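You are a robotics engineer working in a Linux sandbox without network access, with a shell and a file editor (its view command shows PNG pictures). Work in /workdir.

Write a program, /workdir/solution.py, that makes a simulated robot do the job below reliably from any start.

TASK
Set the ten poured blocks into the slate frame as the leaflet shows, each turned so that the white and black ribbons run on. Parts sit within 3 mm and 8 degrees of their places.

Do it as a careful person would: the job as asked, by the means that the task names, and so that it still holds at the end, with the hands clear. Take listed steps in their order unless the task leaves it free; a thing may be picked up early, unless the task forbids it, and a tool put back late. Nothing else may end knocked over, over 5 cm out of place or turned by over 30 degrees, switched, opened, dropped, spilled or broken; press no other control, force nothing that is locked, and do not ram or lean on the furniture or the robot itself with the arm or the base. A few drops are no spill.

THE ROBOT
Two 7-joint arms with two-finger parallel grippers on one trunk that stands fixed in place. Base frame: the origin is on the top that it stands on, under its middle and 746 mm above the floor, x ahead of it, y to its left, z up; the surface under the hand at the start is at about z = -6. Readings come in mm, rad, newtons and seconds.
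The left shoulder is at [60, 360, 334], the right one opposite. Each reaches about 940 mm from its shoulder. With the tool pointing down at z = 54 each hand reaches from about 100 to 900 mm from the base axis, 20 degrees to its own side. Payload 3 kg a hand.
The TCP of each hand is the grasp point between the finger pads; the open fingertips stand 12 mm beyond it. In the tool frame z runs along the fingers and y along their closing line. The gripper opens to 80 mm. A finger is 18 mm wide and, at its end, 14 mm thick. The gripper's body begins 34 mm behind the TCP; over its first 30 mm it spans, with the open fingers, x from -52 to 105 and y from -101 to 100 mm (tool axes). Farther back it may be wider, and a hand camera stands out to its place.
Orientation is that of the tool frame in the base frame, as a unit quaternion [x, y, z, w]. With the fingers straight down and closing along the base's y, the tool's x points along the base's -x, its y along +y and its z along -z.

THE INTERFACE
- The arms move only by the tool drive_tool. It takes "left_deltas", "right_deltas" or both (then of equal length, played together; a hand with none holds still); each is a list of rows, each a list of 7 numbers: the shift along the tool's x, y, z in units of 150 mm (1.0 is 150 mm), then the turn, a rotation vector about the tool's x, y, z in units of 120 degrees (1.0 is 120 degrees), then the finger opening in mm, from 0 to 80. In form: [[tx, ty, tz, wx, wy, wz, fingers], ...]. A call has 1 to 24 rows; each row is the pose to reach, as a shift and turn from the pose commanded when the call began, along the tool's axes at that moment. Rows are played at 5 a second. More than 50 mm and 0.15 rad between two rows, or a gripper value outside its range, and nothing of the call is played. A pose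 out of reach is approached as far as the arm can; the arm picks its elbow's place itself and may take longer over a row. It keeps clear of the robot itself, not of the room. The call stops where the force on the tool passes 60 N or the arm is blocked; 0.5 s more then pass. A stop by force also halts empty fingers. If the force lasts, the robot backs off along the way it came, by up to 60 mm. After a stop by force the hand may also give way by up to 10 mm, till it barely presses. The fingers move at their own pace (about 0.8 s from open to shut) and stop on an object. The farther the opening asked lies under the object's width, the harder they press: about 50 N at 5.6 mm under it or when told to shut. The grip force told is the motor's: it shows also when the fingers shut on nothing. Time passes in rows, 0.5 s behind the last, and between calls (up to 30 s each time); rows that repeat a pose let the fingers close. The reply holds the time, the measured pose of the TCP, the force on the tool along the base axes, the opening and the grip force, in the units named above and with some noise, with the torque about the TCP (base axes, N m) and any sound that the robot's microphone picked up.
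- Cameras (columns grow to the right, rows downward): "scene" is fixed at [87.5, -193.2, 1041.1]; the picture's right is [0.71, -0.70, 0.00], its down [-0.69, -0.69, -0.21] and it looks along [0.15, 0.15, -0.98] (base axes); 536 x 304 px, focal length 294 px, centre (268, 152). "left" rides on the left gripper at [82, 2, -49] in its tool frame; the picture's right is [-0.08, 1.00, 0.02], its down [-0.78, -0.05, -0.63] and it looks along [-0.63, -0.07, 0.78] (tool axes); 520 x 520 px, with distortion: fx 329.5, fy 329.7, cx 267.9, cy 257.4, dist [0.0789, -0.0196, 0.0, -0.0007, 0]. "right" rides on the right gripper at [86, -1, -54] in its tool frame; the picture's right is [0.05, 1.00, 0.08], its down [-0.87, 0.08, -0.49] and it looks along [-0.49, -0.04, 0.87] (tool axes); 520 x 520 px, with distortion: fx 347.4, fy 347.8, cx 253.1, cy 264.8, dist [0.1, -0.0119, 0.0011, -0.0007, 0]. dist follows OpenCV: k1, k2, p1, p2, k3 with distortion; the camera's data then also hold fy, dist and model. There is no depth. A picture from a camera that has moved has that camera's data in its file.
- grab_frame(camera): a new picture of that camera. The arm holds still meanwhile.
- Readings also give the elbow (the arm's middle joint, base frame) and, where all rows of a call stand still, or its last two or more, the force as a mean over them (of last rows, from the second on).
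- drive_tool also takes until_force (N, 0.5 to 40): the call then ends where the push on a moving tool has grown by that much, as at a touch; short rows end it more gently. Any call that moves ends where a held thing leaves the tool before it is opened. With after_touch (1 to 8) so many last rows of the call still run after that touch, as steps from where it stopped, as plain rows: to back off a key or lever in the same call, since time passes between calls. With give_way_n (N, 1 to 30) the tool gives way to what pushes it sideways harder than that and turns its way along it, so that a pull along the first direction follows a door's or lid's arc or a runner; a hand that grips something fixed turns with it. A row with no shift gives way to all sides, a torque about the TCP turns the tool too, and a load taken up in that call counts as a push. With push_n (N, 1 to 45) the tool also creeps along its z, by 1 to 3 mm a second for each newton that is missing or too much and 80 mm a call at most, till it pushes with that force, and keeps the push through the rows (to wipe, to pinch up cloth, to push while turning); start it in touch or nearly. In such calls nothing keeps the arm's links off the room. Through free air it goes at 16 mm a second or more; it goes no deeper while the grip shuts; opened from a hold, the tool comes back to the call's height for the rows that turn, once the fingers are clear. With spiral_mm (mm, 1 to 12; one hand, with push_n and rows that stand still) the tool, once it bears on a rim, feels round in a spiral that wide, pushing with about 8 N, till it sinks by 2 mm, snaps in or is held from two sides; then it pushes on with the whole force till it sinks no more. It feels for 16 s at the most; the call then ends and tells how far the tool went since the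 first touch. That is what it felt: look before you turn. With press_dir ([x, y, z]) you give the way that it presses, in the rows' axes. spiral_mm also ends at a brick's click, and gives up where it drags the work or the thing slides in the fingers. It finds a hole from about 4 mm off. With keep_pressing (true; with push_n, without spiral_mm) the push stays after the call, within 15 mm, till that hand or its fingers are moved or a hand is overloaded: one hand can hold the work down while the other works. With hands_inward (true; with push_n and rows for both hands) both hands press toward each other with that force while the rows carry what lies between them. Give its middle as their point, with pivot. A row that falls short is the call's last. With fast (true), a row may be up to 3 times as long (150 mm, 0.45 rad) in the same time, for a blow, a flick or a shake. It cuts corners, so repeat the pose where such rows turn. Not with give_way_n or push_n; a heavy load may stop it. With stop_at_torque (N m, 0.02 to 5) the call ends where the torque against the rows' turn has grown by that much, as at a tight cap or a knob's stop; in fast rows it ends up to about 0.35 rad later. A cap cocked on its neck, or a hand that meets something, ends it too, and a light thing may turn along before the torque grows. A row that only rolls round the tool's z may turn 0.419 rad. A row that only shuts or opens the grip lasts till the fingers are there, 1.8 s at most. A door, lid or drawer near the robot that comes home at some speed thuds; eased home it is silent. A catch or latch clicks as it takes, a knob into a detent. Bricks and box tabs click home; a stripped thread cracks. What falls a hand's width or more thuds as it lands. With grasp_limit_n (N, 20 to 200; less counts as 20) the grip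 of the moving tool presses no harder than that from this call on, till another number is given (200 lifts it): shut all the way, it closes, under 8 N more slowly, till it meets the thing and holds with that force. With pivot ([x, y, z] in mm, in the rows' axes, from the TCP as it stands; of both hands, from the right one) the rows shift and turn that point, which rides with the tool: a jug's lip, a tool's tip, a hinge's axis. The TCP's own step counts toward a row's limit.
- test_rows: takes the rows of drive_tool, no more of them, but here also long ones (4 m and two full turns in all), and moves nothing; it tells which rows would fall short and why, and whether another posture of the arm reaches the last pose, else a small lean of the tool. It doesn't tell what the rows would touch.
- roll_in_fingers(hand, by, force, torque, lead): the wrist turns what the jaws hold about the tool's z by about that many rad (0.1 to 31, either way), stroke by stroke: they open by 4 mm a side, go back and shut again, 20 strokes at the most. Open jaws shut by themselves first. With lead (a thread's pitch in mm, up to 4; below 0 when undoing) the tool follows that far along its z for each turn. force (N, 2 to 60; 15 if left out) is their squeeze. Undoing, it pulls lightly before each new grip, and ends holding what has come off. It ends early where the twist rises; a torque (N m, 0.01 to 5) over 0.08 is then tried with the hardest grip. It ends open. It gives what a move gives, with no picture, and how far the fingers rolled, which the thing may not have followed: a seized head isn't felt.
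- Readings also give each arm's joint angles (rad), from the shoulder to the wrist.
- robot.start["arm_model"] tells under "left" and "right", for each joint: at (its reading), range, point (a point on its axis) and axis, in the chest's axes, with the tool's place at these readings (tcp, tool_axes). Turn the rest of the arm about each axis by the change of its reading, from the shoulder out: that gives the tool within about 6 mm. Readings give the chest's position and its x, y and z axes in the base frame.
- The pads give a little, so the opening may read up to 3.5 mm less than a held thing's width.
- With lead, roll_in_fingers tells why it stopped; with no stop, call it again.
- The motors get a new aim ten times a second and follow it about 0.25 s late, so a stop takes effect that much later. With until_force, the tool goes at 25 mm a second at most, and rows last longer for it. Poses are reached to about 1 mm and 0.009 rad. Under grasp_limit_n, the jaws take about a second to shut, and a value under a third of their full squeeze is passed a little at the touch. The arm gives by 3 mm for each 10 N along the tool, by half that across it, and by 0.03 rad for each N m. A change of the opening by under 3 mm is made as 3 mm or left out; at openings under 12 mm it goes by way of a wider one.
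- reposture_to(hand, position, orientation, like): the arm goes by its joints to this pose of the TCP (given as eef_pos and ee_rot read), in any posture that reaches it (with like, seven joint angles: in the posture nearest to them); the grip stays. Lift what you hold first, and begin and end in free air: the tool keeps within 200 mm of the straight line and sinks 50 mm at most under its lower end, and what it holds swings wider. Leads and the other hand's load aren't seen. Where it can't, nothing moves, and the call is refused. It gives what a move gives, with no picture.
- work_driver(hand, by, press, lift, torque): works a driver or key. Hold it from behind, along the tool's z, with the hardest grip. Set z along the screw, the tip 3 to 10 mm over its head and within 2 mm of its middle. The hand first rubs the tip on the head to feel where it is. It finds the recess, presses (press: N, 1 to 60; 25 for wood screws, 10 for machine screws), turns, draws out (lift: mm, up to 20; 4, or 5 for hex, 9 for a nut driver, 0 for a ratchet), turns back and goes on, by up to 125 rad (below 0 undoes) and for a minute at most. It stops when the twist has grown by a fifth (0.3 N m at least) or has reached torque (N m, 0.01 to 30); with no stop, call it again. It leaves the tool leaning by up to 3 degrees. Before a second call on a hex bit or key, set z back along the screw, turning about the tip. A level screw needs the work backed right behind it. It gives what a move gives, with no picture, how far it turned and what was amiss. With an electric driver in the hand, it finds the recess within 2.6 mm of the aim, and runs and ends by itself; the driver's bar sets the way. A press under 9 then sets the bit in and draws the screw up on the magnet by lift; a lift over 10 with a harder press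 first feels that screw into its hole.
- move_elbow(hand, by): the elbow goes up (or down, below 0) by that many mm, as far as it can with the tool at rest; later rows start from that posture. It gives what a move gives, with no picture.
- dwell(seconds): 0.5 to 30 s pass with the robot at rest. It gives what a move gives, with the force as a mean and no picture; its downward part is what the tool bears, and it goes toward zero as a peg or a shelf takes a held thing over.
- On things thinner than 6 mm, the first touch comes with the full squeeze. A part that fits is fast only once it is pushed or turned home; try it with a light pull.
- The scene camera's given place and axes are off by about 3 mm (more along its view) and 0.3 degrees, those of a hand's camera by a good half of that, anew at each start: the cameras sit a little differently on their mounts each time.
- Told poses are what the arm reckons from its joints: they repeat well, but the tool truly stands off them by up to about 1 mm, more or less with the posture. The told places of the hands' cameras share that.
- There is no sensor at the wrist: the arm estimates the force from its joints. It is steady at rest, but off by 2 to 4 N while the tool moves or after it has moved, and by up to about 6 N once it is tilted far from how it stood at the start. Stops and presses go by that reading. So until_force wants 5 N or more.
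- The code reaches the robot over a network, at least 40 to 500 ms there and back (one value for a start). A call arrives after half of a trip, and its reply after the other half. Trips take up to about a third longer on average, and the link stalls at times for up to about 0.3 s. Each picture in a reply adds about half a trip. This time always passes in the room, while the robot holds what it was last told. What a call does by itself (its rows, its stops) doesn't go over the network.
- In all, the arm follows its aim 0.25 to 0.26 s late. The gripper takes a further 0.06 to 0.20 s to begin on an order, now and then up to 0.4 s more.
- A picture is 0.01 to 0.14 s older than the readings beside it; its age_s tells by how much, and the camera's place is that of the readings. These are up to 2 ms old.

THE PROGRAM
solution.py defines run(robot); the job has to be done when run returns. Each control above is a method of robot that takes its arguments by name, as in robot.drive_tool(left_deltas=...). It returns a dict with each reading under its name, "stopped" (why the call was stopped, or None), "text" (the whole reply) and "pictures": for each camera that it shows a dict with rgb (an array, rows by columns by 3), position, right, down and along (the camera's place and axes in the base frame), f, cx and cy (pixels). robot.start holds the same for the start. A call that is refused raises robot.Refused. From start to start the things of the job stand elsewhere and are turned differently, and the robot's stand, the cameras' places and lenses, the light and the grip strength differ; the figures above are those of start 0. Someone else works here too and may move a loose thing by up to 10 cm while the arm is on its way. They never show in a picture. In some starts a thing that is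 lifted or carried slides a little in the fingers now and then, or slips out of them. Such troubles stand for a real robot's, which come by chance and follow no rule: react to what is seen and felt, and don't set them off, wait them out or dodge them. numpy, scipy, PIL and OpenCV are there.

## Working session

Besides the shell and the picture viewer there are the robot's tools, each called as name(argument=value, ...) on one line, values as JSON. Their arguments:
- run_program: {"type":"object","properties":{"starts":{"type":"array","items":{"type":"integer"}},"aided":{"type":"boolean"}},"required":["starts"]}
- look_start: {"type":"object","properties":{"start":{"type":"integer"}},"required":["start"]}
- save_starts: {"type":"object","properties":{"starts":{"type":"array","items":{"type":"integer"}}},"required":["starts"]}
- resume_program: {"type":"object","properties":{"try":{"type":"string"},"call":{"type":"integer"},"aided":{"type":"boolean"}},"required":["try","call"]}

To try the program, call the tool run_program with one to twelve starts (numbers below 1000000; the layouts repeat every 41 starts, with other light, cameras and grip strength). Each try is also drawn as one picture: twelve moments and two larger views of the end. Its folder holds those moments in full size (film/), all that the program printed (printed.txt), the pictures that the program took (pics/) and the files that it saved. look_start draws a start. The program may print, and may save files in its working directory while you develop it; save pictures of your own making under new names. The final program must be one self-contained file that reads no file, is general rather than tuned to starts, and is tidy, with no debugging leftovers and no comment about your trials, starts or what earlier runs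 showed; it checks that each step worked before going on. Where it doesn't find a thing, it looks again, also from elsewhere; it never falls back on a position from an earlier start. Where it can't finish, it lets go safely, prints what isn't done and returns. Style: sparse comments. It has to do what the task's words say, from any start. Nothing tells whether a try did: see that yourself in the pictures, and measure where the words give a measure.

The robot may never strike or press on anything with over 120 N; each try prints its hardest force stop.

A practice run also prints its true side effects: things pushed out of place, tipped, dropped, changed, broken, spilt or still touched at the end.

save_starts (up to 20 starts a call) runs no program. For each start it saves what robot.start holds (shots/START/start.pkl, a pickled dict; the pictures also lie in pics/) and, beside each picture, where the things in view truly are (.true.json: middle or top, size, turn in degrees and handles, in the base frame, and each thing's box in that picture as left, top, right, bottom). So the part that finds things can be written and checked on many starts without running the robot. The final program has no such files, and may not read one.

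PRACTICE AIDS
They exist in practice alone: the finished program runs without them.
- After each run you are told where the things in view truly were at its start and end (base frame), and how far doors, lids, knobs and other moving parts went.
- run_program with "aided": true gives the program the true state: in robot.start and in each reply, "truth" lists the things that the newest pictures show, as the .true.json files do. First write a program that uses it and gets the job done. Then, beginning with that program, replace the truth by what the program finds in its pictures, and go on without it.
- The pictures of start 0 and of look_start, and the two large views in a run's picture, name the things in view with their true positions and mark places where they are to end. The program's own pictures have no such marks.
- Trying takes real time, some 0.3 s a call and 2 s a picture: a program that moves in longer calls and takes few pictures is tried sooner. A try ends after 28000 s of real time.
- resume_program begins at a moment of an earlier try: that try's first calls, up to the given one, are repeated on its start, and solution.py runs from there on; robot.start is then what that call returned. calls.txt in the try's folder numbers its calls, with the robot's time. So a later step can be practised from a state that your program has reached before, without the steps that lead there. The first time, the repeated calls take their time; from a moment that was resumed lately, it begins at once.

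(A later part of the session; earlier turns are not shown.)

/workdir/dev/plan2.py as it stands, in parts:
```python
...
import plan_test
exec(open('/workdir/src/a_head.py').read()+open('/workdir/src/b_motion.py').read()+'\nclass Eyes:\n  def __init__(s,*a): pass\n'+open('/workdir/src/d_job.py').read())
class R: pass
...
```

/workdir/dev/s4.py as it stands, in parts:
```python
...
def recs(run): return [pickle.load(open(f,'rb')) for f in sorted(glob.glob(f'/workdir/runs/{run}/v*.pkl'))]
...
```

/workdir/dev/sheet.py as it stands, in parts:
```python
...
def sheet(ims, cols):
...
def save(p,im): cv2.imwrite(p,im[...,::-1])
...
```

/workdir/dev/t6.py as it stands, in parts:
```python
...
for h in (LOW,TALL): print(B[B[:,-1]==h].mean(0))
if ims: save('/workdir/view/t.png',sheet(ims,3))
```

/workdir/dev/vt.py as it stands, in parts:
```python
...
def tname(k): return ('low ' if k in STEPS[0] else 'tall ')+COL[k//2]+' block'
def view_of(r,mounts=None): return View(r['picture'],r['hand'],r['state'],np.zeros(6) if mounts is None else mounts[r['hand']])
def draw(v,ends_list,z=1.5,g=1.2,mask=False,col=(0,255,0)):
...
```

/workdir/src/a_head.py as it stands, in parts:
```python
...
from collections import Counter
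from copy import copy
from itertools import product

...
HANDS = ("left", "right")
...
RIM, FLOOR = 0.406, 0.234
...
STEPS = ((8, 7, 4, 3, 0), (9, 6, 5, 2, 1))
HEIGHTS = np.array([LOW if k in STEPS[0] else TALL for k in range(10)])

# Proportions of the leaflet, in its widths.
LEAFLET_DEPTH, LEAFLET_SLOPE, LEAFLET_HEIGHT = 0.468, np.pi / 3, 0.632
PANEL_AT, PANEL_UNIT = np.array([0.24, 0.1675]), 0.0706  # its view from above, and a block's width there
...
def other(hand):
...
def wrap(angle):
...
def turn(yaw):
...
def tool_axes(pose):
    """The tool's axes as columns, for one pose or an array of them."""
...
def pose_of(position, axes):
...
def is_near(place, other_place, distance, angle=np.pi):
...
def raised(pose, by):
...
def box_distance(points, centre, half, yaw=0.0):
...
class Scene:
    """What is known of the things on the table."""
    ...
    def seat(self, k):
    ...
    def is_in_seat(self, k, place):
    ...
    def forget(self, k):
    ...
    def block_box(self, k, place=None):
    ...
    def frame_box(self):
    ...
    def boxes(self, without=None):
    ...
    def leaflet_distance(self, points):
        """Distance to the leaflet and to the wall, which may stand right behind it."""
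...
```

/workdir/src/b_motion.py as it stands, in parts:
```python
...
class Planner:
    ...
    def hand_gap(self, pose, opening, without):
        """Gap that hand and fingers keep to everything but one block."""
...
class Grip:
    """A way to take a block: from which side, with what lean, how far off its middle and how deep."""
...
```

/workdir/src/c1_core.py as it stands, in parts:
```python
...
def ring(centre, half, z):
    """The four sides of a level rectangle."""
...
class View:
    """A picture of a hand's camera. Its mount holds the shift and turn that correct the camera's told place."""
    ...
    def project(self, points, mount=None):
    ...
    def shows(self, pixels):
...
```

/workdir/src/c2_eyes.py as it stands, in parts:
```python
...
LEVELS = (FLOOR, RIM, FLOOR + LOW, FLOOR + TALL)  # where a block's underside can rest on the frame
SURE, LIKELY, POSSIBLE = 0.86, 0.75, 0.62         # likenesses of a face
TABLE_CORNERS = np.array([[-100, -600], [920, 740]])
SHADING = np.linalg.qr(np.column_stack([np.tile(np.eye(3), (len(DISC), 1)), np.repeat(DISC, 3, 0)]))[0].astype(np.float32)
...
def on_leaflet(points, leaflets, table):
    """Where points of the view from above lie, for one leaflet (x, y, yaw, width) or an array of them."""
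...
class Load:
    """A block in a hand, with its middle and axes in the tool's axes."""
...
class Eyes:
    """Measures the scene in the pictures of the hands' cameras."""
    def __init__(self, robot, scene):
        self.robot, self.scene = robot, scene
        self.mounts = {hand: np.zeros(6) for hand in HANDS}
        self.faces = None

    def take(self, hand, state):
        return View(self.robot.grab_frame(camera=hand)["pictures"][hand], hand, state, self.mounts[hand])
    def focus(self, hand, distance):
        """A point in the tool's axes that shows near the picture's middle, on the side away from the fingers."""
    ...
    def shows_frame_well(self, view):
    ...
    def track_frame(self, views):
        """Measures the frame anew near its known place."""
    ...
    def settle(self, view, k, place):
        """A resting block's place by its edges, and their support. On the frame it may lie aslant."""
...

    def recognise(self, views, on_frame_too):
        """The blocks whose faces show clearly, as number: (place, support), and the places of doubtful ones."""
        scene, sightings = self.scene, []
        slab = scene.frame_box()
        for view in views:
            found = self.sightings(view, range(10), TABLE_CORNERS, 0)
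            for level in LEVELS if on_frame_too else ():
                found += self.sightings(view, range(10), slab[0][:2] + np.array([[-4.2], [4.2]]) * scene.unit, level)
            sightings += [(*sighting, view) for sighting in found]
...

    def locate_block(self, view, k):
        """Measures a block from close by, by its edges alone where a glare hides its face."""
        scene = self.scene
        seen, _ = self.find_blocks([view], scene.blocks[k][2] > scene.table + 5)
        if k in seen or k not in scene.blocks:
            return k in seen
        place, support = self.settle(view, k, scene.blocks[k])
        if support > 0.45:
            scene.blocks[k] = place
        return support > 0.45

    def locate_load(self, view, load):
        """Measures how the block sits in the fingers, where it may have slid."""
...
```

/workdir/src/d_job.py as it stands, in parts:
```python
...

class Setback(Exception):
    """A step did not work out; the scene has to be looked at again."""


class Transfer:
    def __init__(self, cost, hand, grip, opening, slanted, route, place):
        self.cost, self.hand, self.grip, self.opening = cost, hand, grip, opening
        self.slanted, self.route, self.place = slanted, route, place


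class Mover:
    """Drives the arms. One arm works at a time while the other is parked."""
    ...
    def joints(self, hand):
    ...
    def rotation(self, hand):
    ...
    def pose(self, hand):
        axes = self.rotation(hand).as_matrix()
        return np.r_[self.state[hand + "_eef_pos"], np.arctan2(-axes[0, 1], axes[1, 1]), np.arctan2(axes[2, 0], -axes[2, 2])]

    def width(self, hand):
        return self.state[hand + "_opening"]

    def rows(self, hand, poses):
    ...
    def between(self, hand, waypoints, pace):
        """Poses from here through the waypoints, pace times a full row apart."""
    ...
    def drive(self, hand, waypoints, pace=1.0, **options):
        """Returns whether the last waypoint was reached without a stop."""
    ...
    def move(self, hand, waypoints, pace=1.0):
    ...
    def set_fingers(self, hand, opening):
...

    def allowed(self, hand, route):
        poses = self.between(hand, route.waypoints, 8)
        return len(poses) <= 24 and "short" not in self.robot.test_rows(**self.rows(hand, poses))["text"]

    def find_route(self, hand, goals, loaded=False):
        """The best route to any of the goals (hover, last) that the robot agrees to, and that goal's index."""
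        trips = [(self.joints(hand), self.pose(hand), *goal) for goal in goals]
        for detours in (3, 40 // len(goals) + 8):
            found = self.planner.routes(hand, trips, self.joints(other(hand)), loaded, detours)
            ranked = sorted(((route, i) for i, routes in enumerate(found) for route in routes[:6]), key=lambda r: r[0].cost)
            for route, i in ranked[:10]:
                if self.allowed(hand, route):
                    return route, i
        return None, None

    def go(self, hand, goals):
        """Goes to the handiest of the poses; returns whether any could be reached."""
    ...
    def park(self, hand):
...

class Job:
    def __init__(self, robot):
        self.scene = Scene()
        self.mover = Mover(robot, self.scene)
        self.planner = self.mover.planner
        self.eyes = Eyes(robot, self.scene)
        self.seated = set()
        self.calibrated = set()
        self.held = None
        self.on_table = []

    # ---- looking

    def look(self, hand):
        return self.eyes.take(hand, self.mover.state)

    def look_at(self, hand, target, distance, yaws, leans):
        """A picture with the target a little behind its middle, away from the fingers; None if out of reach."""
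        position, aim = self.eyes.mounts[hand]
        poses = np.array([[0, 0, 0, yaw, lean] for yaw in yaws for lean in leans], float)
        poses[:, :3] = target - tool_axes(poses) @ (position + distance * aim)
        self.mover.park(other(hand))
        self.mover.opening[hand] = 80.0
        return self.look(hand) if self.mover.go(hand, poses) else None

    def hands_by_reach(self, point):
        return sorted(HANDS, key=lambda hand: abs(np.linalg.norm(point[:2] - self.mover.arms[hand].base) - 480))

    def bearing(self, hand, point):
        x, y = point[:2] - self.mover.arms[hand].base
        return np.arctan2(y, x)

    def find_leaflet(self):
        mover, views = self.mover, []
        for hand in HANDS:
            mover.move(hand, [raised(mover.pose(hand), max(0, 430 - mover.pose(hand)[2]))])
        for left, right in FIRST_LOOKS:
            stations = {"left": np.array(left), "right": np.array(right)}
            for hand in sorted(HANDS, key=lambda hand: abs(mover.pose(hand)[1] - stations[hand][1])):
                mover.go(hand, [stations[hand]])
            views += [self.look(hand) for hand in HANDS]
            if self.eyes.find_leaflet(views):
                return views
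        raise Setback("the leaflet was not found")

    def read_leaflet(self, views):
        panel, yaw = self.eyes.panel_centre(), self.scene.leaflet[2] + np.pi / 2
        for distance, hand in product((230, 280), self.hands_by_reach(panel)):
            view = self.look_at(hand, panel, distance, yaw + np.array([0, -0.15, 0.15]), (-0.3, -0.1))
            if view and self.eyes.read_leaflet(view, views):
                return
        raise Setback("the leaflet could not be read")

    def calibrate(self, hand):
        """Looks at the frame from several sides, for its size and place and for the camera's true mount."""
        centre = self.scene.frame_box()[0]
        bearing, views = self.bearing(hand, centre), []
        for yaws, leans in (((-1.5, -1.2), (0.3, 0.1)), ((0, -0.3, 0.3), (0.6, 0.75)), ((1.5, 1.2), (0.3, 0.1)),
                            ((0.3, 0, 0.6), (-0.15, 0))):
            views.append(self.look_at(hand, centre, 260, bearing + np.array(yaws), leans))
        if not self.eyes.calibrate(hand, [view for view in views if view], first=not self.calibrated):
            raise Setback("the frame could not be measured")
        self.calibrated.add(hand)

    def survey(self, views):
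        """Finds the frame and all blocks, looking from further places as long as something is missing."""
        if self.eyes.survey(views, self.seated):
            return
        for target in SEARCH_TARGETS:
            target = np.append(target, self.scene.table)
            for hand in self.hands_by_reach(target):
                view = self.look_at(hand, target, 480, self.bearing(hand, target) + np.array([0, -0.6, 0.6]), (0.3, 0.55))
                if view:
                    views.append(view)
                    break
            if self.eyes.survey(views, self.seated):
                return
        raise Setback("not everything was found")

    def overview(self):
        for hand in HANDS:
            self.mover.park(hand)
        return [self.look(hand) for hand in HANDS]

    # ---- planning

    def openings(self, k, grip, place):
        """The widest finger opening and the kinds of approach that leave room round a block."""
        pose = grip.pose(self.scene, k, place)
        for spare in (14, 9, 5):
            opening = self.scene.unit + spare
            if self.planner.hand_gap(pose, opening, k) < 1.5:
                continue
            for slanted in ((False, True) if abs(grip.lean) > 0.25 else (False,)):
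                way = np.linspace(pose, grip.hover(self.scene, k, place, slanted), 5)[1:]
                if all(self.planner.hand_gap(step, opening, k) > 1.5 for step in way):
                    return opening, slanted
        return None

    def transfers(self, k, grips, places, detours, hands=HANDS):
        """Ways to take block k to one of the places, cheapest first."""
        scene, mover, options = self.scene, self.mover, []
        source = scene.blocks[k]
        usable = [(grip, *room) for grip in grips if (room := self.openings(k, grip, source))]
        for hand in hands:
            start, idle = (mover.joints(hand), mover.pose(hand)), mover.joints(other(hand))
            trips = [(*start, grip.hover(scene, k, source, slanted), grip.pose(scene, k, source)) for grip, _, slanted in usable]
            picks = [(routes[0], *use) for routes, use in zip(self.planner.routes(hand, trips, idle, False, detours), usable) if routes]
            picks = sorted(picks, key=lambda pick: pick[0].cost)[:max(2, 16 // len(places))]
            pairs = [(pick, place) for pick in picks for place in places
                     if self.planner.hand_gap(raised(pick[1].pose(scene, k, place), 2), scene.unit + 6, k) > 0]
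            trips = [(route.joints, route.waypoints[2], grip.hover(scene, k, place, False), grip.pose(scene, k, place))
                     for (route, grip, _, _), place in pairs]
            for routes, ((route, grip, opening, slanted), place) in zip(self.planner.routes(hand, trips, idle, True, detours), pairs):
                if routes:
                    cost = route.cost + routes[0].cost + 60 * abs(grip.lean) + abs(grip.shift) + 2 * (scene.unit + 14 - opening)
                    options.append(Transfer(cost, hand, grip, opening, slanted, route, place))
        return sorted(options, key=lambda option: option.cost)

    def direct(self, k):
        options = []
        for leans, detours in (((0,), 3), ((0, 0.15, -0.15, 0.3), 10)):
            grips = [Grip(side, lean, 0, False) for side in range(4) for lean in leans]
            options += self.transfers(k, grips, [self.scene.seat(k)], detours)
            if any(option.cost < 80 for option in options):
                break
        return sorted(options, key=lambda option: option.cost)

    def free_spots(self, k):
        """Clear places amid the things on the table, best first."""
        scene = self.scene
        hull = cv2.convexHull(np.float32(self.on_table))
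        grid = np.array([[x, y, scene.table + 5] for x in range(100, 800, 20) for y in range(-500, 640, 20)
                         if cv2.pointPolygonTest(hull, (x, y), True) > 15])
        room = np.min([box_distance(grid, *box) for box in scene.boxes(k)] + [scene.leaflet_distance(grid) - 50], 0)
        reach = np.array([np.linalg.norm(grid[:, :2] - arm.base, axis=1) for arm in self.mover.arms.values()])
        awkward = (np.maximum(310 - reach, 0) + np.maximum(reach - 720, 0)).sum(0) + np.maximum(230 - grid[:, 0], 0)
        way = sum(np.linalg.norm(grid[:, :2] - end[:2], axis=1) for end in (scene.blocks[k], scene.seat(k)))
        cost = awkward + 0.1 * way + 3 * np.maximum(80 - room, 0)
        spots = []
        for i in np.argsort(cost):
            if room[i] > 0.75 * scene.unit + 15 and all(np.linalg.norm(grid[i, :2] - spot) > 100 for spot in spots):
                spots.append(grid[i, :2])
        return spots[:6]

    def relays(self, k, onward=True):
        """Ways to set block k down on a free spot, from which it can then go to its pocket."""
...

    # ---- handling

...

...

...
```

```bash
cd /workdir && python - <<'EOF'
p='src/c2_eyes.py'; s=open(p).read()
a=s.index("    def recognise("); b=s.index("    def locate_block(")
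s=s[:a]+'''    def all_sightings(self, views, on_frame_too):
        scene, sightings = self.scene, []
        round_frame = scene.frame[:2] + np.array([[-4.2], [4.2]]) * scene.unit
        searches = [(TABLE_CORNERS, 0)] + [(round_frame, level) for level in LEVELS if on_frame_too]
        for view, search in product(views, searches):
            sightings += [(*sighting, view) for sighting in self.sightings(view, range(10), *search)]
        return sorted(sightings, key=lambda sighting: -sighting[0])

    def can_rest(self, place):
        centre, half, yaw = self.scene.frame_box()
        off_frame = box_distance(np.append(place[:2], centre[2]), centre, half + [0, 0, 1e3], yaw) / self.scene.unit
        return off_frame < 0.45 if place[2] > self.scene.table else off_frame > 0.3

    def find_blocks(self, views, on_frame_too=False):
        """Notes where the loose blocks lie. Returns the places of all blocks that show, and where missing ones may be."""
        scene, sightings = self.scene, self.all_sightings(views, on_frame_too)
        seen, claimed, doubtful, apart = {}, [], [], 0.8 * scene.unit
        for likeness, k, place, view in sightings:
            if k in seen or any(is_near(place, taken, apart) for taken in claimed):
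                continue
            holders = [j for j, held in scene.blocks.items() if is_near(place, held, apart)]
            expected = k in holders and is_near(place, scene.blocks[k], apart, 0.3)
            to_beat = max([LIKELY] + [self.certainty[j] for j in [k, *holders] if j in scene.blocks])
            if expected or likeness > min(SURE, to_beat):
                alike = [spot for rating, j, spot, source in sightings if j == k and source is view
                         and rating > likeness - 0.1 and is_near(place, spot, 1.2 * scene.unit, 0.3)]
                fits = [self.settle(view, k, spot) for spot in alike if self.can_rest(spot)]
                fitted, support = max(fits, key=lambda fit: fit[1], default=(place, 0))
                if support > 0.4:
                    seen[k] = fitted
                    self.certainty[k] = max(likeness, expected * self.certainty[k])
                    claimed += alike
                    continue
            if k not in scene.blocks and (likeness > SURE or not holders):
                doubtful.append(place)
        for j in scene.blocks.keys() - seen.keys() - scene.seated:
            if any(is_near(place, scene.blocks[j], apart) for place in seen.values()):
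                scene.forget(j)
        scene.blocks.update({k: seen[k] for k in seen.keys() - scene.seated})
        return seen, [place for place in doubtful if not any(is_near(place, taken, apart) for taken in claimed)]

'''+s[b:]
s=s.replace("        self.faces = None\n","        self.faces = None\n        self.certainty = np.zeros(10)\n")
open(p,'w').write(s)

p='src/d_job.py'; s=open(p).read()
mover=s[:s.index("class Job:")]
mover=mover.replace('''        axes = self.rotation(hand).as_matrix()
        return np.r_[self.state[hand + "_eef_pos"], np.arctan2(-axes[0, 1], axes[1, 1]), np.arctan2(axes[2, 0], -axes[2, 2])]

    def width(self, hand):
        return self.state[hand + "_opening"]
''','''        return pose_of(self.state[hand + "_eef_pos"], self.rotation(hand).as_matrix())

    def grips_block(self, hand):
        return abs(self.state[hand + "_opening"] + 1 - self.scene.unit) < 3.5 and self.state[hand + "_finger_force"] > 5
''')
mover=mover.replace('''    def allowed(self, hand, route):
        poses = self.between(hand, route.waypoints, 8)''','''    def allowed(self, hand, waypoints):
        poses = self.between(hand, waypoints, 8)''').replace("self.allowed(hand, route):","self.allowed(hand, route.waypoints):")
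mover=mover.replace('''    def __init__(self, cost, hand, grip, opening, slanted, route, place):
        self.cost, self.hand, self.grip, self.opening = cost, hand, grip, opening
        self.slanted, self.route, self.place = slanted, route, place
''','''    """A plan to fetch a block and carry it to a place."""

    def __init__(self, cost, hand, grip, opening, slanted, fetch, carry, place):
        self.cost, self.hand, self.grip, self.opening = cost, hand, grip, opening
        self.slanted, self.fetch, self.carry, self.place = slanted, fetch, carry, place
''')
mover=mover.replace('''class Setback(Exception):''','''PARKED = [-0.48, 0, 2.02, 0, 2.04, 0.07]  # all joints but the first
FIRST_LOOKS = (((330, 260, 500, -0.25, 0.3), (300, -110, 500, 0.25, 0.3)),
               ((330, 360, 500, 0.45, 0.3), (330, -200, 500, -0.3, 0.3)),
               ((400, 260, 480, -0.8, 0.1), (400, -150, 480, 0.7, 0.1)))
SEARCH_TARGETS = ((250, 0), (150, -170), (150, 170), (600, 400), (400, -300), (300, 520), (550, 0), (220, -480))


class Setback(Exception):''')
job='''class Job:
    def __init__(self, robot):
        self.scene = Scene()
        self.mover = Mover(robot, self.scene)
        self.planner = self.mover.planner
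        self.eyes = Eyes(robot, self.scene)
        self.load = None
        self.on_table = []         # points known to lie on the table's top
        self.attempt = None        # block, hand and side of the grip in work
        self.failures = Counter()  # by attempt

    # ---- looking

    def look(self, hand):
        return self.eyes.take(hand, self.mover.state)

    def look_at(self, hand, target, distance, yaws, leans):
        """A list with one picture of the target, or with none if the hand can't get there."""
        poses = np.array([[0, 0, 0, yaw, lean] for yaw in yaws for lean in leans], float)
        poses[:, :3] = target - tool_axes(poses) @ self.eyes.focus(hand, distance)
        self.mover.park(other(hand))
        self.mover.opening[hand] = 80.0
        return [self.look(hand)] if self.mover.go(hand, poses) else []

    def hands_by_reach(self, point):
        return sorted(HANDS, key=lambda hand: abs(np.linalg.norm(point[:2] - self.mover.arms[hand].base) - 480))

    def bearing(self, hand, point):
        x, y = point[:2] - self.mover.arms[hand].base
        return np.arctan2(y, x)

    def look_down(self, point, distance, side=0.0):
        target = np.append(point[:2], self.scene.table + 20)
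        for spins, hand in product(((0, -0.4, 0.4), (-1.2, 1.2, -2.2, 2.2)), self.hands_by_reach(target)):
            views = self.look_at(hand, target, distance, self.bearing(hand, target) + side + np.array(spins), (0.3, 0.55))
            if views:
                return views
        return []

    def overview(self):
        for hand in HANDS:
            self.mover.park(hand)
        return [self.look(hand) for hand in HANDS]

    def find_leaflet(self):
        mover, views = self.mover, []
        for hand in HANDS:
            mover.move(hand, [raised(mover.pose(hand), max(0, 430 - mover.pose(hand)[2]))])
        for left, right in FIRST_LOOKS:
            stations = {"left": np.array(left), "right": np.array(right)}
            for hand in sorted(HANDS, key=lambda hand: abs(mover.pose(hand)[1] - stations[hand][1])):
                mover.go(hand, [stations[hand]])
            views += [self.look(hand) for hand in HANDS]
            if self.eyes.find_leaflet(views):
                return views
        raise Setback("the leaflet was not found")

    def read_leaflet(self):
        scene = self.scene
        panel, yaw = on_leaflet(np.zeros((1, 2)), scene.leaflet, scene.table)[0], scene.leaflet[2] + np.pi / 2
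        for (distance, side), hand in product(((230, 0), (280, 0.3), (280, -0.3)), self.hands_by_reach(panel)):
            for view in self.look_at(hand, panel, distance, yaw + side + np.array([0, -0.15, 0.15]), (-0.3, -0.1)):
                if self.eyes.read_leaflet(view):
                    return
        scene.leaflet = None
        raise Setback("the leaflet could not be read")

    def find_frame(self, views):
        targets = iter(SEARCH_TARGETS)
        while not self.eyes.find_frame(views):
            target = next(targets, None)
            if target is None:
                raise Setback("the frame was not found")
            views += self.look_down(np.array(target), 480)

    def calibrate(self, views):
        """Looks at the frame from several sides, for its size and place and for the cameras' true mounts."""
        centre = self.scene.frame_box()[0]
        for hand in HANDS:
            for yaws, leans in (((-1.5, -1.2), (0.3, 0.1)), ((0, -0.3, 0.3), (0.6, 0.75)), ((1.5, 1.2), (0.3, 0.1)),
                                ((0.3, 0, 0.6), (-0.15, 0))):
                views += self.look_at(hand, centre, 260, self.bearing(hand, centre) + np.array(yaws), leans)
        if not self.eyes.calibrate(views):
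            raise Setback("the frame could not be measured")

    def find_blocks(self, views, hints=()):
        """Looks closer at hints, then all over the table, for as long as a block is missing."""
        hints, visited, sweep = [*hints, *self.eyes.find_blocks(views)[1]], [], list(SEARCH_TARGETS)
        while len(self.scene.blocks) < 10 and sweep:
            hints = [hint for hint in hints if all(np.linalg.norm(hint[:2] - spot[:2]) > 40 for spot in visited)]
            if hints and len(visited) < 6:
                visited.append(hints[0])
                for side in (0, 1.3):
                    missing = 10 - len(self.scene.blocks)
                    hints += self.eyes.find_blocks(self.look_down(hints[0], 240, side), len(self.on_table) > 0)[1]
                    if 10 - len(self.scene.blocks) < missing:
                        break
            else:
                hints = self.eyes.find_blocks(self.look_down(np.array(sweep.pop(0)), 430))[1] + hints

    def get_bearings(self):
        scene = self.scene
        views = self.find_leaflet() if scene.leaflet is None else []
        views += self.overview()
        self.find_frame(views)
        self.calibrate(views)
        self.read_leaflet()
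        self.find_blocks(views)
        x, y, yaw, width = scene.leaflet
        self.on_table = [[0, 0], scene.frame[:2], *(place[:2] for place in scene.blocks.values()),
                         *([x, y] + side * width * turn(yaw)[:2, 0] for side in (-0.5, 0.5))]

    # ---- planning

    def openings(self, k, grip, place):
        """The widest finger opening and the kind of approach that leave room round a block."""
        pose = raised(grip.pose(self.scene, k, place), 1)
        for spare in (14, 9, 5):
            opening = self.scene.unit + spare
            if self.planner.hand_gap(pose, opening, k) < 1.5:
                continue
            for slanted in ((False, True) if abs(grip.lean) > 0.25 else (False,)):
                way = np.linspace(pose, grip.hover(self.scene, k, place, slanted), 5)[1:]
                if all(self.planner.hand_gap(step, opening, k) > 1.5 for step in way):
                    return opening, slanted
        return None

    def can_let_go(self, k, grip, place):
        return self.planner.hand_gap(raised(grip.pose(self.scene, k, place), 2), self.scene.unit + 6, k) > 0

    def transfers(self, k, grips, places, detours):
        """Ways to take block k to one of the places, cheapest first."""
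        scene, mover, options = self.scene, self.mover, []
        source = scene.blocks[k]
        usable = [(grip, *room) for grip in grips if (room := self.openings(k, grip, source))]
        for hand in HANDS:
            start, idle = (mover.joints(hand), mover.pose(hand)), mover.joints(other(hand))
            trips = [(*start, grip.hover(scene, k, source, slanted), grip.pose(scene, k, source)) for grip, _, slanted in usable]
            picks = [(routes[0], *use) for routes, use in zip(self.planner.routes(hand, trips, idle, False, detours), usable) if routes]
            picks = sorted(picks, key=lambda pick: pick[0].cost)[:max(2, 16 // len(places))]
            pairs = [(pick, place) for pick in picks for place in places if self.can_let_go(k, pick[1], place)]
            trips = [(fetch.joints, fetch.waypoints[2], grip.hover(scene, k, place, False), grip.pose(scene, k, place))
                     for (fetch, grip, _, _), place in pairs]
            for routes, ((fetch, grip, opening, slanted), place) in zip(self.planner.routes(hand, trips, idle, True, detours), pairs):
                if routes:
                    cost = fetch.cost + routes[0].cost + 60 * abs(grip.lean) + abs(grip.shift) + 2 * (scene.unit + 14 - opening)
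                    cost += 30 * self.failures[k, hand, grip.side]
                    options.append(Transfer(cost, hand, grip, opening, slanted, fetch, routes[0], place))
        return sorted(options, key=lambda option: option.cost)

    def direct(self, k):
        options = []
        for leans, detours in (((0,), 3), ((0, 0.15, -0.15, 0.3), 10)):
            grips = [Grip(side, lean, 0, False) for side in range(4) for lean in leans]
            options += self.transfers(k, grips, [self.scene.seat(k)], detours)
            if any(option.cost < 80 for option in options):
                break
        return sorted(options, key=lambda option: option.cost)

    def free_spots(self, k):
        """Clear places amid the things on the table, best first."""
        scene = self.scene
        hull = cv2.convexHull(np.float32(self.on_table))
        grid = np.array([[x, y, scene.table + 5] for x in range(100, 800, 20) for y in range(-500, 640, 20)
                         if cv2.pointPolygonTest(hull, (x, y), True) > 15])
        room = np.min([box_distance(grid, *box) for box in scene.boxes(k)] + [scene.leaflet_distance(grid) - 50], 0)
        reach = np.array([np.linalg.norm(grid[:, :2] - arm.base, axis=1) for arm in self.mover.arms.values()])
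        awkward = (np.maximum(310 - reach, 0) + np.maximum(reach - 720, 0)).sum(0) + np.maximum(230 - grid[:, 0], 0)
        way = sum(np.linalg.norm(grid[:, :2] - end[:2], axis=1) for end in (scene.blocks[k], scene.seat(k)))
        cost = awkward + 0.1 * way + 3 * np.maximum(80 - room, 0)
        spots = []
        for i in np.argsort(cost):
            if room[i] > 0.75 * scene.unit + 15 and all(np.linalg.norm(grid[i, :2] - spot) > 100 for spot in spots):
                spots.append(grid[i, :2])
        return spots[:6]

    def relays(self, k):
        """Ways to set block k down on a free spot, from which it can then go to its pocket."""
        scene, source = self.scene, self.scene.blocks[k]
        grips = [Grip(side, lean, shift, deep) for side in range(4) for deep in {True, source[2] < scene.table + 5}
                 for lean in (0, 0.25, -0.2, 0.5, -0.35, 0.7, -0.45, 0.85) for shift in (0, -7, 7, -14, 14)]
        for spot in self.free_spots(k):
            places = [np.r_[spot, scene.table, scene.frame[2] + i * np.pi / 2] for i in range(4)]
            for option in self.transfers(k, grips, places, 8)[:6]:
                scene.blocks[k] = option.place
                leads_on = self.direct(k)
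                scene.blocks[k] = source
                if leads_on:
                    yield option

    def agreed(self, options):
        """The first option whose whole way the robot agrees to."""
        for option, _ in zip(options, range(12)):
            if self.mover.allowed(option.hand, [*option.fetch.waypoints, option.fetch.waypoints[2], *option.carry.waypoints]):
                return option
        return None

    # ---- handling

    def pick(self, k, option):
        """Returns False, with empty hands, if the block lies so differently that it needs a new plan."""
        scene, mover, hand, grip = self.scene, self.mover, option.hand, option.grip
        expected = scene.blocks[k]
        mover.opening[hand] = option.opening
        mover.move(hand, option.fetch.waypoints[:-1])
        if not self.eyes.locate_block(self.look(hand), k):
            scene.forget(k)
            self.find_blocks([], [expected])
            return False
        source = scene.blocks[k]
        if scene.is_in_seat(k, source):
            self.confirm(k, hand)
            return False
        pose, hover = grip.pose(scene, k, source), grip.hover(scene, k, source, option.slanted)
        if not is_near(source, expected, 10, 0.15) or self.planner.hand_gap(raised(pose, 1), option.opening, k) < 0:
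            return False
        mover.move(hand, [hover, pose + (hover - pose) * 18 / (hover[2] - pose[2])], 0.6)
        if mover.drive(hand, [pose], 0.09, until_force=9):
            mover.set_fingers(hand, 0)
        if not mover.grips_block(hand):
            mover.set_fingers(hand, min(80, max(option.opening, mover.state[hand + "_opening"] + 4)))
            mover.drive(hand, [hover], 0.5)
            raise Setback(f"block {k} was not caught")
        self.load = Load(scene, hand, k, grip, mover.pose(hand))
        mover.move(hand, [raised(pose, 4), hover], 0.5)
        return True

    def carry(self, place):
        scene, mover, load = self.scene, self.mover, self.load
        goal = load.grip.hover(scene, load.k, place, False), load.grip.pose(scene, load.k, place)
        route, _ = mover.find_route(load.hand, [goal], loaded=True)
        if route is None:
            raise Setback(f"there is no way to carry block {load.k}")
        mover.move(load.hand, route.waypoints[:-1])

    def look_at_load(self):
        view = self.look(self.load.hand)
        if not self.mover.grips_block(self.load.hand) or not self.eyes.locate_load(view, self.load):
            raise Setback(f"block {self.load.k} is not in the fingers as it should be")
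        return view

    def let_go(self, place):
        mover, load, self.load = self.mover, self.load, None
        self.scene.blocks[load.k] = place
        mover.set_fingers(load.hand, self.scene.unit + 7)
        mover.move(load.hand, [raised(mover.pose(load.hand), 55)], 0.6)

    def lower(self, place):
        """Lowers the load till it rests, and lets it go."""
        mover, hand = self.mover, self.load.hand
        pose = self.load.pose(self.scene, place)
        mover.move(hand, [np.r_[pose[:2], mover.pose(hand)[2], pose[3:]]], 0.6)
        mover.drive(hand, [raised(pose, -5)], 0.09, until_force=6)
        self.let_go(place)

    def set_down(self, place):
        self.carry(place)
        self.look_at_load()
        self.lower(place)

    def aim(self):
        """The tool's pose that seats the load, from the load and the frame as they show side by side."""
        mover, load = self.mover, self.load
        views = [self.look_at_load()]
        if not (self.eyes.shows_frame_well(views[0]) and self.eyes.track_frame(views)):
            low = mover.pose(load.hand)
            mover.drive(load.hand, [raised(low, 60)], 0.6)
            views.append(self.look_at_load())
            if not self.eyes.track_frame(views):
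                raise Setback("the frame is not where it was")
            mover.move(load.hand, [low], 0.6)
        return load.pose(self.scene, self.scene.seat(load.k))

    def press_home(self, hand, seated):
        """Pushes on gently for as long as the block sinks; returns how far it stays above its seat."""
        mover = self.mover
        for _ in range(3):
            before = mover.pose(hand)[2]
            mover.drive(hand, [raised(seated, -3)], 0.045, until_force=6)
            if mover.pose(hand)[2] - seated[2] < 1.5 or before - mover.pose(hand)[2] < 0.7:
                break
        return mover.pose(hand)[2] - seated[2]

    def insert(self, place):
        scene, mover, hand, k = self.scene, self.mover, self.load.hand, self.load.k
        self.carry(place)
        depth, height = (RIM - FLOOR) * scene.unit, mover.pose(hand)[2]
        for _ in range(4):
            seated = self.aim()
            over = np.r_[seated[:2], height, seated[3:]]
            mover.move(hand, [over, raised(seated, depth + 7)], 0.5)
            for gap in (4.5, 3):
                mover.move(hand, [raised(seated, depth + gap)], 0.5)
            if self.press_home(hand, seated) < depth / 2 and mover.grips_block(hand):
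                self.let_go(scene.seat(k))
                self.confirm(k, hand)
                return
            mover.move(hand, [over], 0.5)
        raise Setback(f"block {k} does not go in")

    def confirm(self, k, hand):
        """Counts a block as seated once it is seen so, from where the hand is or from a side."""
        scene, eyes = self.scene, self.eyes
        for side in (None, 0.0, 1.4):
            for view in [self.look(hand)] if side is None else self.look_down(scene.seat(k), 190, side):
                if k in scene.blocks and eyes.locate_block(view, k):
                    eyes.track_frame([view])
                    if scene.is_in_seat(k, scene.blocks[k]):
                        scene.seated.add(k)
                        scene.blocks[k] = scene.seat(k)
                        return
        raise Setback(f"block {k} does not sit right")

    def advance(self, waiting):
        """Does one transfer for one of the waiting blocks."""
        scene = self.scene
        for hand in HANDS:
            self.mover.park(hand)
        known = [k for k in waiting if k in scene.blocks]
        for k in sorted(known, key=lambda k: scene.blocks[k][2] < scene.table + 5):
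            for options, put in ((self.direct, self.insert), (self.relays, self.set_down)):
                option = self.agreed(options(k))
                if option:
                    self.attempt = k, option.hand, option.grip.side
                    if self.pick(k, option):
                        put(option.place)
                    self.attempt = None
                    return
        raise Setback(f"none of the blocks {waiting} can be found and reached")

    def inspect(self):
        """Looks over the finished picture; blocks that are out of their pockets count as loose again."""
        scene, unseen = self.scene, set(range(10))
        for side in (0.0, 1.4, -1.4):
            views = self.look_down(scene.frame, 270, side)
            if views and not self.eyes.track_frame(views):
                self.find_frame(views + self.overview())
            for k, place in self.eyes.find_blocks(views, True)[0].items():
                unseen.discard(k)
                if not is_near(place, scene.seat(k), 12, 0.3):
                    scene.seated.discard(k)
                    scene.blocks[k] = place
            if not unseen:
                break
        for k in unseen:
            scene.seated.discard(k)
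        for hand in HANDS:
            self.mover.park(hand)

    def free_hands(self):
        """Puts back what is held and lifts the hands. Returns where a block was lost, if one was."""
        scene, mover, load, lost = self.scene, self.mover, self.load, []
        if load:
            mover.set_fingers(load.hand, 0)
            here = mover.pose(load.hand)
            if mover.grips_block(load.hand):
                try:
                    mover.drive(load.hand, [raised(here, max(0, scene.table + 80 - here[2]))], 0.5)
                    self.carry(load.source)
                    self.eyes.locate_load(self.look(load.hand), load)
                    self.lower(load.source)
                except Setback:
                    here = mover.pose(load.hand)
                    if self.load and mover.grips_block(load.hand):
                        self.lower(np.r_[here[:2], scene.table, here[3] - load.grip.side * np.pi / 2])
            if self.load:
                self.load, lost = None, [here]
                scene.forget(load.k)
        for hand in HANDS:
            if mover.pose(hand)[2] < scene.table + 70:
                mover.drive(hand, [raised(mover.pose(hand), 55)], 0.6)
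        return lost

    def recover(self):
        self.failures[self.attempt] += 1
        lost = self.free_hands()
        if self.on_table:
            views = self.overview()
            if not self.eyes.track_frame(views):
                self.find_frame(views)
            self.find_blocks(views, lost)

    def waiting(self):
        """The blocks of the leaflet's first unfinished step."""
        return next((left for step in STEPS if (left := [k for k in step if k not in self.scene.seated])), [])

    def work(self):
        if not self.on_table:
            self.get_bearings()
        for _ in range(30):
            if self.waiting():
                self.advance(self.waiting())
            if not self.waiting():
                self.inspect()
            if not self.waiting():
                return
        raise Setback("the work does not get on")

    def run(self):
        troubles = Setback, self.mover.robot.Refused
        for setbacks in range(15):
            try:
                if setbacks:
                    self.recover()
                self.work()
                print("All ten blocks sit in the frame as the leaflet shows.")
                return
            except troubles as trouble:
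                print("Setback:", trouble)
        with suppress(*troubles):
            self.free_hands()
            for hand in HANDS:
                self.mover.park(hand)
        print("Not done: these blocks are not set:", ", ".join(NAMES[k] for k in range(10) if k not in self.scene.seated))


def run(robot):
    Job(robot).run()
'''
open(p,'w').write(mover+job)
p='src/a_head.py'; s=open(p).read()
s=s.replace("from copy import copy\n","from contextlib import suppress\nfrom copy import copy\n")
s=s.replace('''for k in range(10)])

# Prop''','''for k in range(10)])
NAMES = [("low " if k in STEPS[0] else "tall ") + ("purple", "blue", "green", "yellow", "red")[k // 2] for k in range(10)]

# Prop''')
open(p,'w').write(s)
EOF
cat > dev/spy.py <<'EOF'


# ---- dev only
import pickle, sys, time, traceback
np.set_printoptions(suppress=True, precision=2, linewidth=220)
LOG = []
SPY = dict(n=0, truth={}, job=None, support=[], last=None)
def log(*a):
    with open('log.txt', 'a') as f: print('%6.1f' % SPY['job'].mover.state['t'], *a, file=f)
def brief(x):
    if isinstance(x, (float, np.floating)): return '%.2f' % x
    if isinstance(x, View): return 'v%d' % x.n
    if isinstance(x, Transfer): return f'T({x.cost:.0f} {x.hand} {list(vars(x.grip).values())} {x.opening:.0f} {x.slanted})'
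    if isinstance(x, Load): return f'L({x.k} {x.centre} {Rotation.from_matrix(x.axes @ turn(-x.grip.side*np.pi/2).T @ tool_axes(np.array([0,0,0,0,x.grip.lean]))).as_rotvec()*57.3})'
    if isinstance(x, (list, tuple)): return '[' + ' '.join(map(brief, x)) + ']'
    if isinstance(x, dict): return '{' + ' '.join(f'{k}:{brief(v)}' for k, v in x.items()) + '}'
    return str(x)
def spy(cls, name, extra=None, args=True, result=True):
    f = getattr(cls, name)
    def g(self, *a, **kw):
        n = len(SPY['support'])
        try: r = f(self, *a, **kw)
        except Setback as e:
            if not hasattr(e, 'told'): e.told = 1; log('!!', name, e, '|', SPY['job'].mover.state.get('text', '')[:700].replace('\n', ' ; '))
            raise
        log(name, brief(a) if args else '', '->', brief(r) if result else '', 'S' + brief(SPY['support'][n:][-8:]) if cls is Eyes else '', extra(self, *a) if extra else '')
        return r
    setattr(cls, name, g)
_fit = fit_edges
def fit_edges(*a, **kw):
    r = _fit(*a, **kw); SPY['support'].append(float(r[1])); return r
def _take(self, hand, state):
    r = self.robot.grab_frame(camera=hand); p = r['pictures'][hand]
    v = View(p, hand, state, self.mounts[hand]); v.n = SPY['n']; SPY['n'] += 1
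    SPY['truth'].update({t['name']: t for t in r.get('truth', [])})
    J = SPY['job']
    pickle.dump(dict(hand=hand, picture=p, state={k: x for k, x in state.items() if k not in ('pictures', 'text', 'truth')}, truth=dict(SPY['truth']),
                     by=[sys._getframe(i).f_code.co_name for i in (2, 3)], k=J.attempt and J.attempt[0], scene={k: copy(x) for k, x in vars(self.scene).items()},
                     mounts={h: m.copy() for h, m in self.mounts.items()}, certainty=self.certainty.copy(),
                     load=J.load and {**vars(J.load), 'grip': vars(J.load.grip)}), open('v%03d.pkl' % v.n, 'wb'))
    return v
Eyes.take = _take
def berr(k):
    t, S = SPY['truth'].get(NAMES[k] + ' block'), SPY['job'].scene
    if not t or k not in S.blocks: return ''
    return 'err%s tilt%s' % (np.r_[S.block_box(k)[0] - t['centre'], 57.3 * wrap(S.blocks[k][3] - np.radians(t['yaw']))], t['tilt'])
def ferr(*a):
    t, S = SPY['truth'].get('slate frame'), SPY['job'].scene
    if S.frame is None: return ''
    return '%s' % np.r_[S.frame[:2], S.frame[2] * 57.3, S.table, S.unit] + ('' if not t else ' err%s' % np.r_[S.frame[:2] - t['centre'][:2], 57.3 * wrap(S.frame[2] - np.radians(t['yaw']))])
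spy(Eyes, 'find_leaflet', lambda e, *a: e.scene.leaflet); spy(Eyes, 'read_leaflet'); spy(Eyes, 'find_frame', ferr); spy(Eyes, 'track_frame', ferr)
spy(Eyes, 'calibrate', lambda e, *a: ferr() + str([m * [1, 1, 1, 1e3, 1e3, 1e3] for m in e.mounts.values()]))
spy(Eyes, 'find_blocks', lambda e, *a: str(e.certainty) + ' missing ' + str([k for k in range(10) if k not in e.scene.blocks]), result=False)
spy(Eyes, 'locate_block', lambda e, v, k: str(e.scene.blocks.get(k)) + berr(k)); spy(Eyes, 'locate_load', lambda e, v, l: berr(l.k))
spy(Job, 'agreed', args=False); spy(Job, 'pick'); spy(Job, 'confirm'); spy(Job, 'inspect', lambda j: j.scene.seated); spy(Job, 'free_hands'); spy(Job, 'lower'); spy(Job, 'work'); spy(Job, 'recover')
spy(Job, 'press_home', lambda j, h, s: str(j.mover.pose(h) - s) + str(j.mover.state[h + '_contact_force']))
def run(robot):
    SPY['job'] = J = Job(robot); t0 = time.process_time()
    try: J.run()
    finally: print('t %.0f cpu %.0f pics %d' % (J.mover.state['t'], time.process_time() - t0, SPY['n']))
EOF
cat > dev/build.sh <<'EOF'
#!/bin/bash
cd /workdir; cat src/a_head.py src/b_motion.py src/c1_core.py src/c2_eyes.py src/d_job.py > solution.py
[ "$1" = final ] || cat dev/spy.py >> solution.py
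python -c "import ast;ast.parse(open('/workdir/solution.py').read())" && (python -m pyflakes solution.py 2>/dev/null; wc -l solution.py)
EOF
chmod +x dev/build.sh; dev/build.sh
cat > dev/t8.py <<'EOF'
from vt import *
for run in sys.argv[1:] or ('007_start0','010_start1','010_start6','010_start33','010_start34'):
    R=recs(run); E=Eyes(None,Scene()); S=E.scene; V=[view_of(r,E.mounts) for r in R]; t0=time.time()
    ok=[E.find_leaflet(V[:2]),E.find_frame(V[:4])]; C=V[:4]+[v for v,r in zip(V,R) if r['by'][1]=='calibrate']
    ok+=[E.calibrate(C),E.read_leaflet(V[4])]; t1=time.time()
    seen,dbt=E.find_blocks(V[:4]+V[5:9]); print(run,ok,'%.1f %.1f'%(t1-t0,time.time()-t1),E.certainty,len(dbt))
    print('  ',' '.join('%d:%.1f/%.0f'%(k,np.linalg.norm(p[:2]-R[3]['truth'][tname(k)]['centre'][:2]),57.3*wrap(p[3]-np.radians(R[3]['truth'][tname(k)]['yaw']))) for k,p in sorted(seen.items())))
EOF
cd dev; python t8.py
```

```text
1564 solution.py
007_start0 [np.True_, np.True_, True, True] 3.1 1.7 [0.95 0.9  0.94 0.95 0.97 0.94 0.95 0.97 0.91 0.92] 0
   0:0.6/2 1:1.6/1 2:0.6/-0 3:0.9/0 4:0.9/-0 5:1.3/1 6:0.7/-1 7:1.3/1 8:1.0/1 9:0.7/-2
010_start1 [np.True_, np.True_, True, True] 3.6 1.2 [0.81 0.87 0.92 0.92 0.94 0.92 0.96 0.89 0.92 0.93] 2
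   0:282.1/-80 1:0.8/2 2:0.9/0 3:1.8/-2 4:1.3/-2 5:0.9/1 6:0.4/1 7:0.5/1 8:1.3/-1 9:0.8/0
010_start6 [np.True_, np.True_, True, True] 4.3 1.3 [0.95 0.9  0.93 0.93 0.92 0.89 0.93 0.87 0.95 0.93] 0
   0:1.1/1 1:0.6/1 2:2.6/-2 3:1.8/1 4:1.0/1 5:1.0/1 6:1.8/3 7:0.5/-0 8:0.6/1 9:0.8/-1
010_start33 [np.True_, np.True_, True, True] 3.8 1.2 [0.93 0.89 0.94 0.79 0.9  0.97 0.95 0.91 0.91 0.95] 0
   0:1.1/-1 1:0.2/2 2:1.1/-1 3:0.8/0 4:0.7/0 5:0.6/0 6:1.5/-2 7:1.5/-1 8:1.4/-2 9:0.3/2
010_start34 [np.True_, np.True_, True, True] 2.8 1.1 [0.96 0.93 0.86 0.92 0.92 0.97 0.89 0.88 0.96 0.88] 0
   0:0.4/0 1:0.4/-0 2:0.6/-0 3:0.3/0 4:1.0/-1 5:0.6/-1 6:0.5/-0 7:1.1/1 8:0.7/1 9:0.2/0
```

```bash
cd /workdir/dev && cat > t9.py <<'EOF'
from vt import *
run='010_start1'
R=recs(run); E=Eyes(None,Scene()); S=E.scene; V=[view_of(r,E.mounts) for r in R]
ok=[E.find_leaflet(V[:2]),E.find_frame(V[:4])]; C=V[:4]+[v for v,r in zip(V,R) if r['by'][1]=='calibrate']
ok+=[E.calibrate(C),E.read_leaflet(V[4])]
al=E.all_sightings(V[:4]+V[5:9],False); ims=[]
for l,k,p,v in [a for a in al if a[1]==0][:6]:
    f,s=E.settle(v,k,p); print(round(l,2),p,V.index(v),f,round(s,2))
    c,h,y=S.block_box(k,f); e=ring(0,h[:2],h[2])@turn(y).T+c
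    ims.append(draw(v,[v.project(e)],1,1.3))
print({k:R[3]['truth'][tname(k)]['centre'] for k in range(10)})
save('/workdir/view/t.png',sheet(ims[:3],3))
EOF
python t9.py
```

```text
0.83 [268.26  44.46  -9.49   1.57] 2 [268.26  44.46  -9.49   1.57] 0.0
0.82 [256.38  44.46  -9.49   4.71] 0 [255.89  45.57  -9.56  -1.63] 0.35
0.81 [18.79 20.7  -9.49  2.44] 2 [16.8  25.31 -9.58  2.5 ] 0.42
0.8 [265.29  17.73  -9.49   1.57] 7 [265.29  17.73  -9.49   1.57] 0.0
0.78 [ 196.99 -240.65   -9.49    0.52] 3 [ 192.41 -238.83   -9.2     0.48] 0.5
0.78 [179.17 -32.75  -9.49   1.75] 0 [182.83 -30.78  -9.81   1.81] 0.43
{0: [104.0, -243.0, -1.0], 1: [191.0, -230.0, 6.0], 2: [206.0, -395.0, 6.0], 3: [304.0, 367.0, -1.0], 4: [394.0, -236.0, -1.0], 5: [193.0, 138.0, 6.0], 6: [355.0, 273.0, 6.0], 7: [51.0, 216.0, -1.0], 8: [186.0, -33.0, -1.0], 9: [93.0, 31.0, 6.0]}
```

View /workdir/view/t.png

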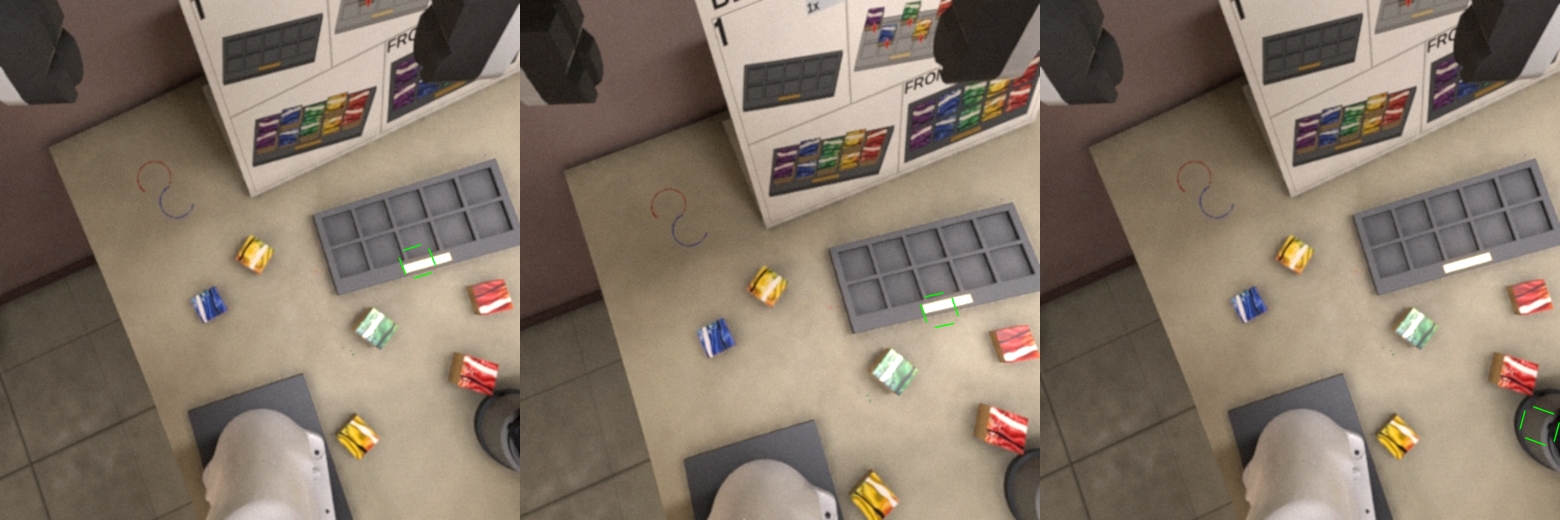

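```bash
cd /workdir/dev && cat > t10.py <<'EOF'
import vt
from vt import *
data=[]
for run in ('007_start0','010_start1','010_start6','010_start33','010_start34'):
    R=recs(run); E=Eyes(None,Scene()); S=E.scene; V=[view_of(r,E.mounts) for r in R]
    ok=[E.find_leaflet(V[:2]),E.find_frame(V[:4])]; C=V[:4]+[v for v,r in zip(V,R) if r['by'][1]=='calibrate']
    E.calibrate(C); H=[i for i,r in enumerate(R) if r['by'][0]=='pick']
    H=list({R[i]['k']:i for i in H[::-1]}.values())
    data.append((R[:9]+[R[i] for i in H],V[:9]+[V[i] for i in H],E))
def mk(w,gam):
    def patterns(faces):
        faces=faces.reshape(len(faces),-1,3)
        if gam!=1: faces=(faces+5)**gam*255**(1-gam)
        faces=(faces-(1-w)*faces.mean(-1,keepdims=True)).reshape(len(faces),-1).astype(np.float32)
        faces = faces - faces @ SHADING @ SHADING.T
        return faces / (np.linalg.norm(faces, axis=1, keepdims=True) + 1e-3)
    return patterns
vt.POSSIBLE=.3
for w,gam in ((1,1),(.6,1),(.45,1),(.33,1),(.25,1),(.45,.5),(.33,.5)):
    vt.patterns=mk(w,gam); T=[];F=[];TH=[];FH=[];MH=[];FO=[]
    for R,V,E in data:
        assert E.read_leaflet(V[4]); tr=R[3]['truth']
        def good(k,p,tr): t=tr[tname(k)]; return np.linalg.norm(p[:2]-t['centre'][:2])<10 and abs(wrap(p[3]-np.radians(t['yaw'])))<.3
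        al=E.all_sightings(V[:4]+V[5:9],False); P=np.array([tr[tname(k)]['centre'][:2] for k in range(10)])
        for k in range(10):
            g=[a[0] for a in al if a[1]==k and good(k,a[2],tr)]; b=[a for a in al if a[1]==k and not good(k,a[2],tr)]
            if g and max(g)>.5: T.append(max(g))
            F.append(max([a[0] for a in b if np.linalg.norm(P-a[2][:2],axis=1).min()<35],default=0)); FO.append(max([a[0] for a in b if np.linalg.norm(P-a[2][:2],axis=1).min()>=35],default=0))
        for r,v in zip(R[9:],V[9:]):
            c=np.array(r['truth'][tname(r['k'])]['centre'][:2]); al=E.sightings(v,range(10),c+np.array([[-60],[60]]),0)
            g=max([a[0] for a in al if a[1]==r['k'] and good(a[1],a[2],r['truth'])],default=0); b=max([a[0] for a in al if not good(a[1],a[2],r['truth'])],default=0)
            TH.append(g);FH.append(b);MH.append(g-b)
    q=lambda x,lo: np.sort(x)[:3] if lo else np.sort(x)[::-1][:3]
    print(w,gam,'true',q(T,1),'%.2f'%np.mean(T),'falseblk',q(F,0),'other',q(FO,0),'| hover',q(TH,1),'%.2f'%np.mean(TH),q(FH,0),'margin',q(MH,1),'%.2f'%np.mean(MH))
EOF
python t10.py
```

```text
1 1 true [0.79 0.86 0.87] 0.92 falseblk [0.84 0.84 0.83] other [0.83 0.83 0.83] | hover [0.   0.76 0.8 ] 0.88 [0.83 0.82 0.82] margin [-0.71  0.05  0.06] 0.15
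0.6 1 true [0.8  0.87 0.87] 0.92 falseblk [0.83 0.83 0.8 ] other [0.81 0.81 0.8 ] | hover [0.6  0.76 0.8 ] 0.89 [0.8  0.79 0.76] margin [-0.03  0.09  0.09] 0.22
0.45 1 true [0.81 0.85 0.86] 0.91 falseblk [0.84 0.82 0.79] other [0.81 0.81 0.8 ] | hover [0.62 0.75 0.8 ] 0.88 [0.78 0.76 0.74] margin [0.08 0.09 0.11] 0.24
0.33 1 true [0.82 0.83 0.84] 0.90 falseblk [0.84 0.81 0.8 ] other [0.84 0.82 0.81] | hover [0.63 0.74 0.79] 0.88 [0.75 0.75 0.73] margin [0.09 0.11 0.11] 0.24
0.25 1 true [0.82 0.83 0.84] 0.90 falseblk [0.85 0.8  0.8 ] other [0.85 0.83 0.82] | hover [0.66 0.73 0.78] 0.88 [0.76 0.76 0.75] margin [0.08 0.09 0.11] 0.24
0.45 0.5 true [0.78 0.86 0.87] 0.91 falseblk [0.81 0.81 0.79] other [0.8  0.78 0.77] | hover [0.58 0.77 0.8 ] 0.88 [0.74 0.74 0.72] margin [0.06 0.11 0.13] 0.25
0.33 0.5 true [0.79 0.85 0.86] 0.90 falseblk [0.82 0.81 0.79] other [0.81 0.81 0.8 ] | hover [0.6  0.77 0.8 ] 0.87 [0.75 0.74 0.72] margin [0.06 0.1  0.11] 0.25
```

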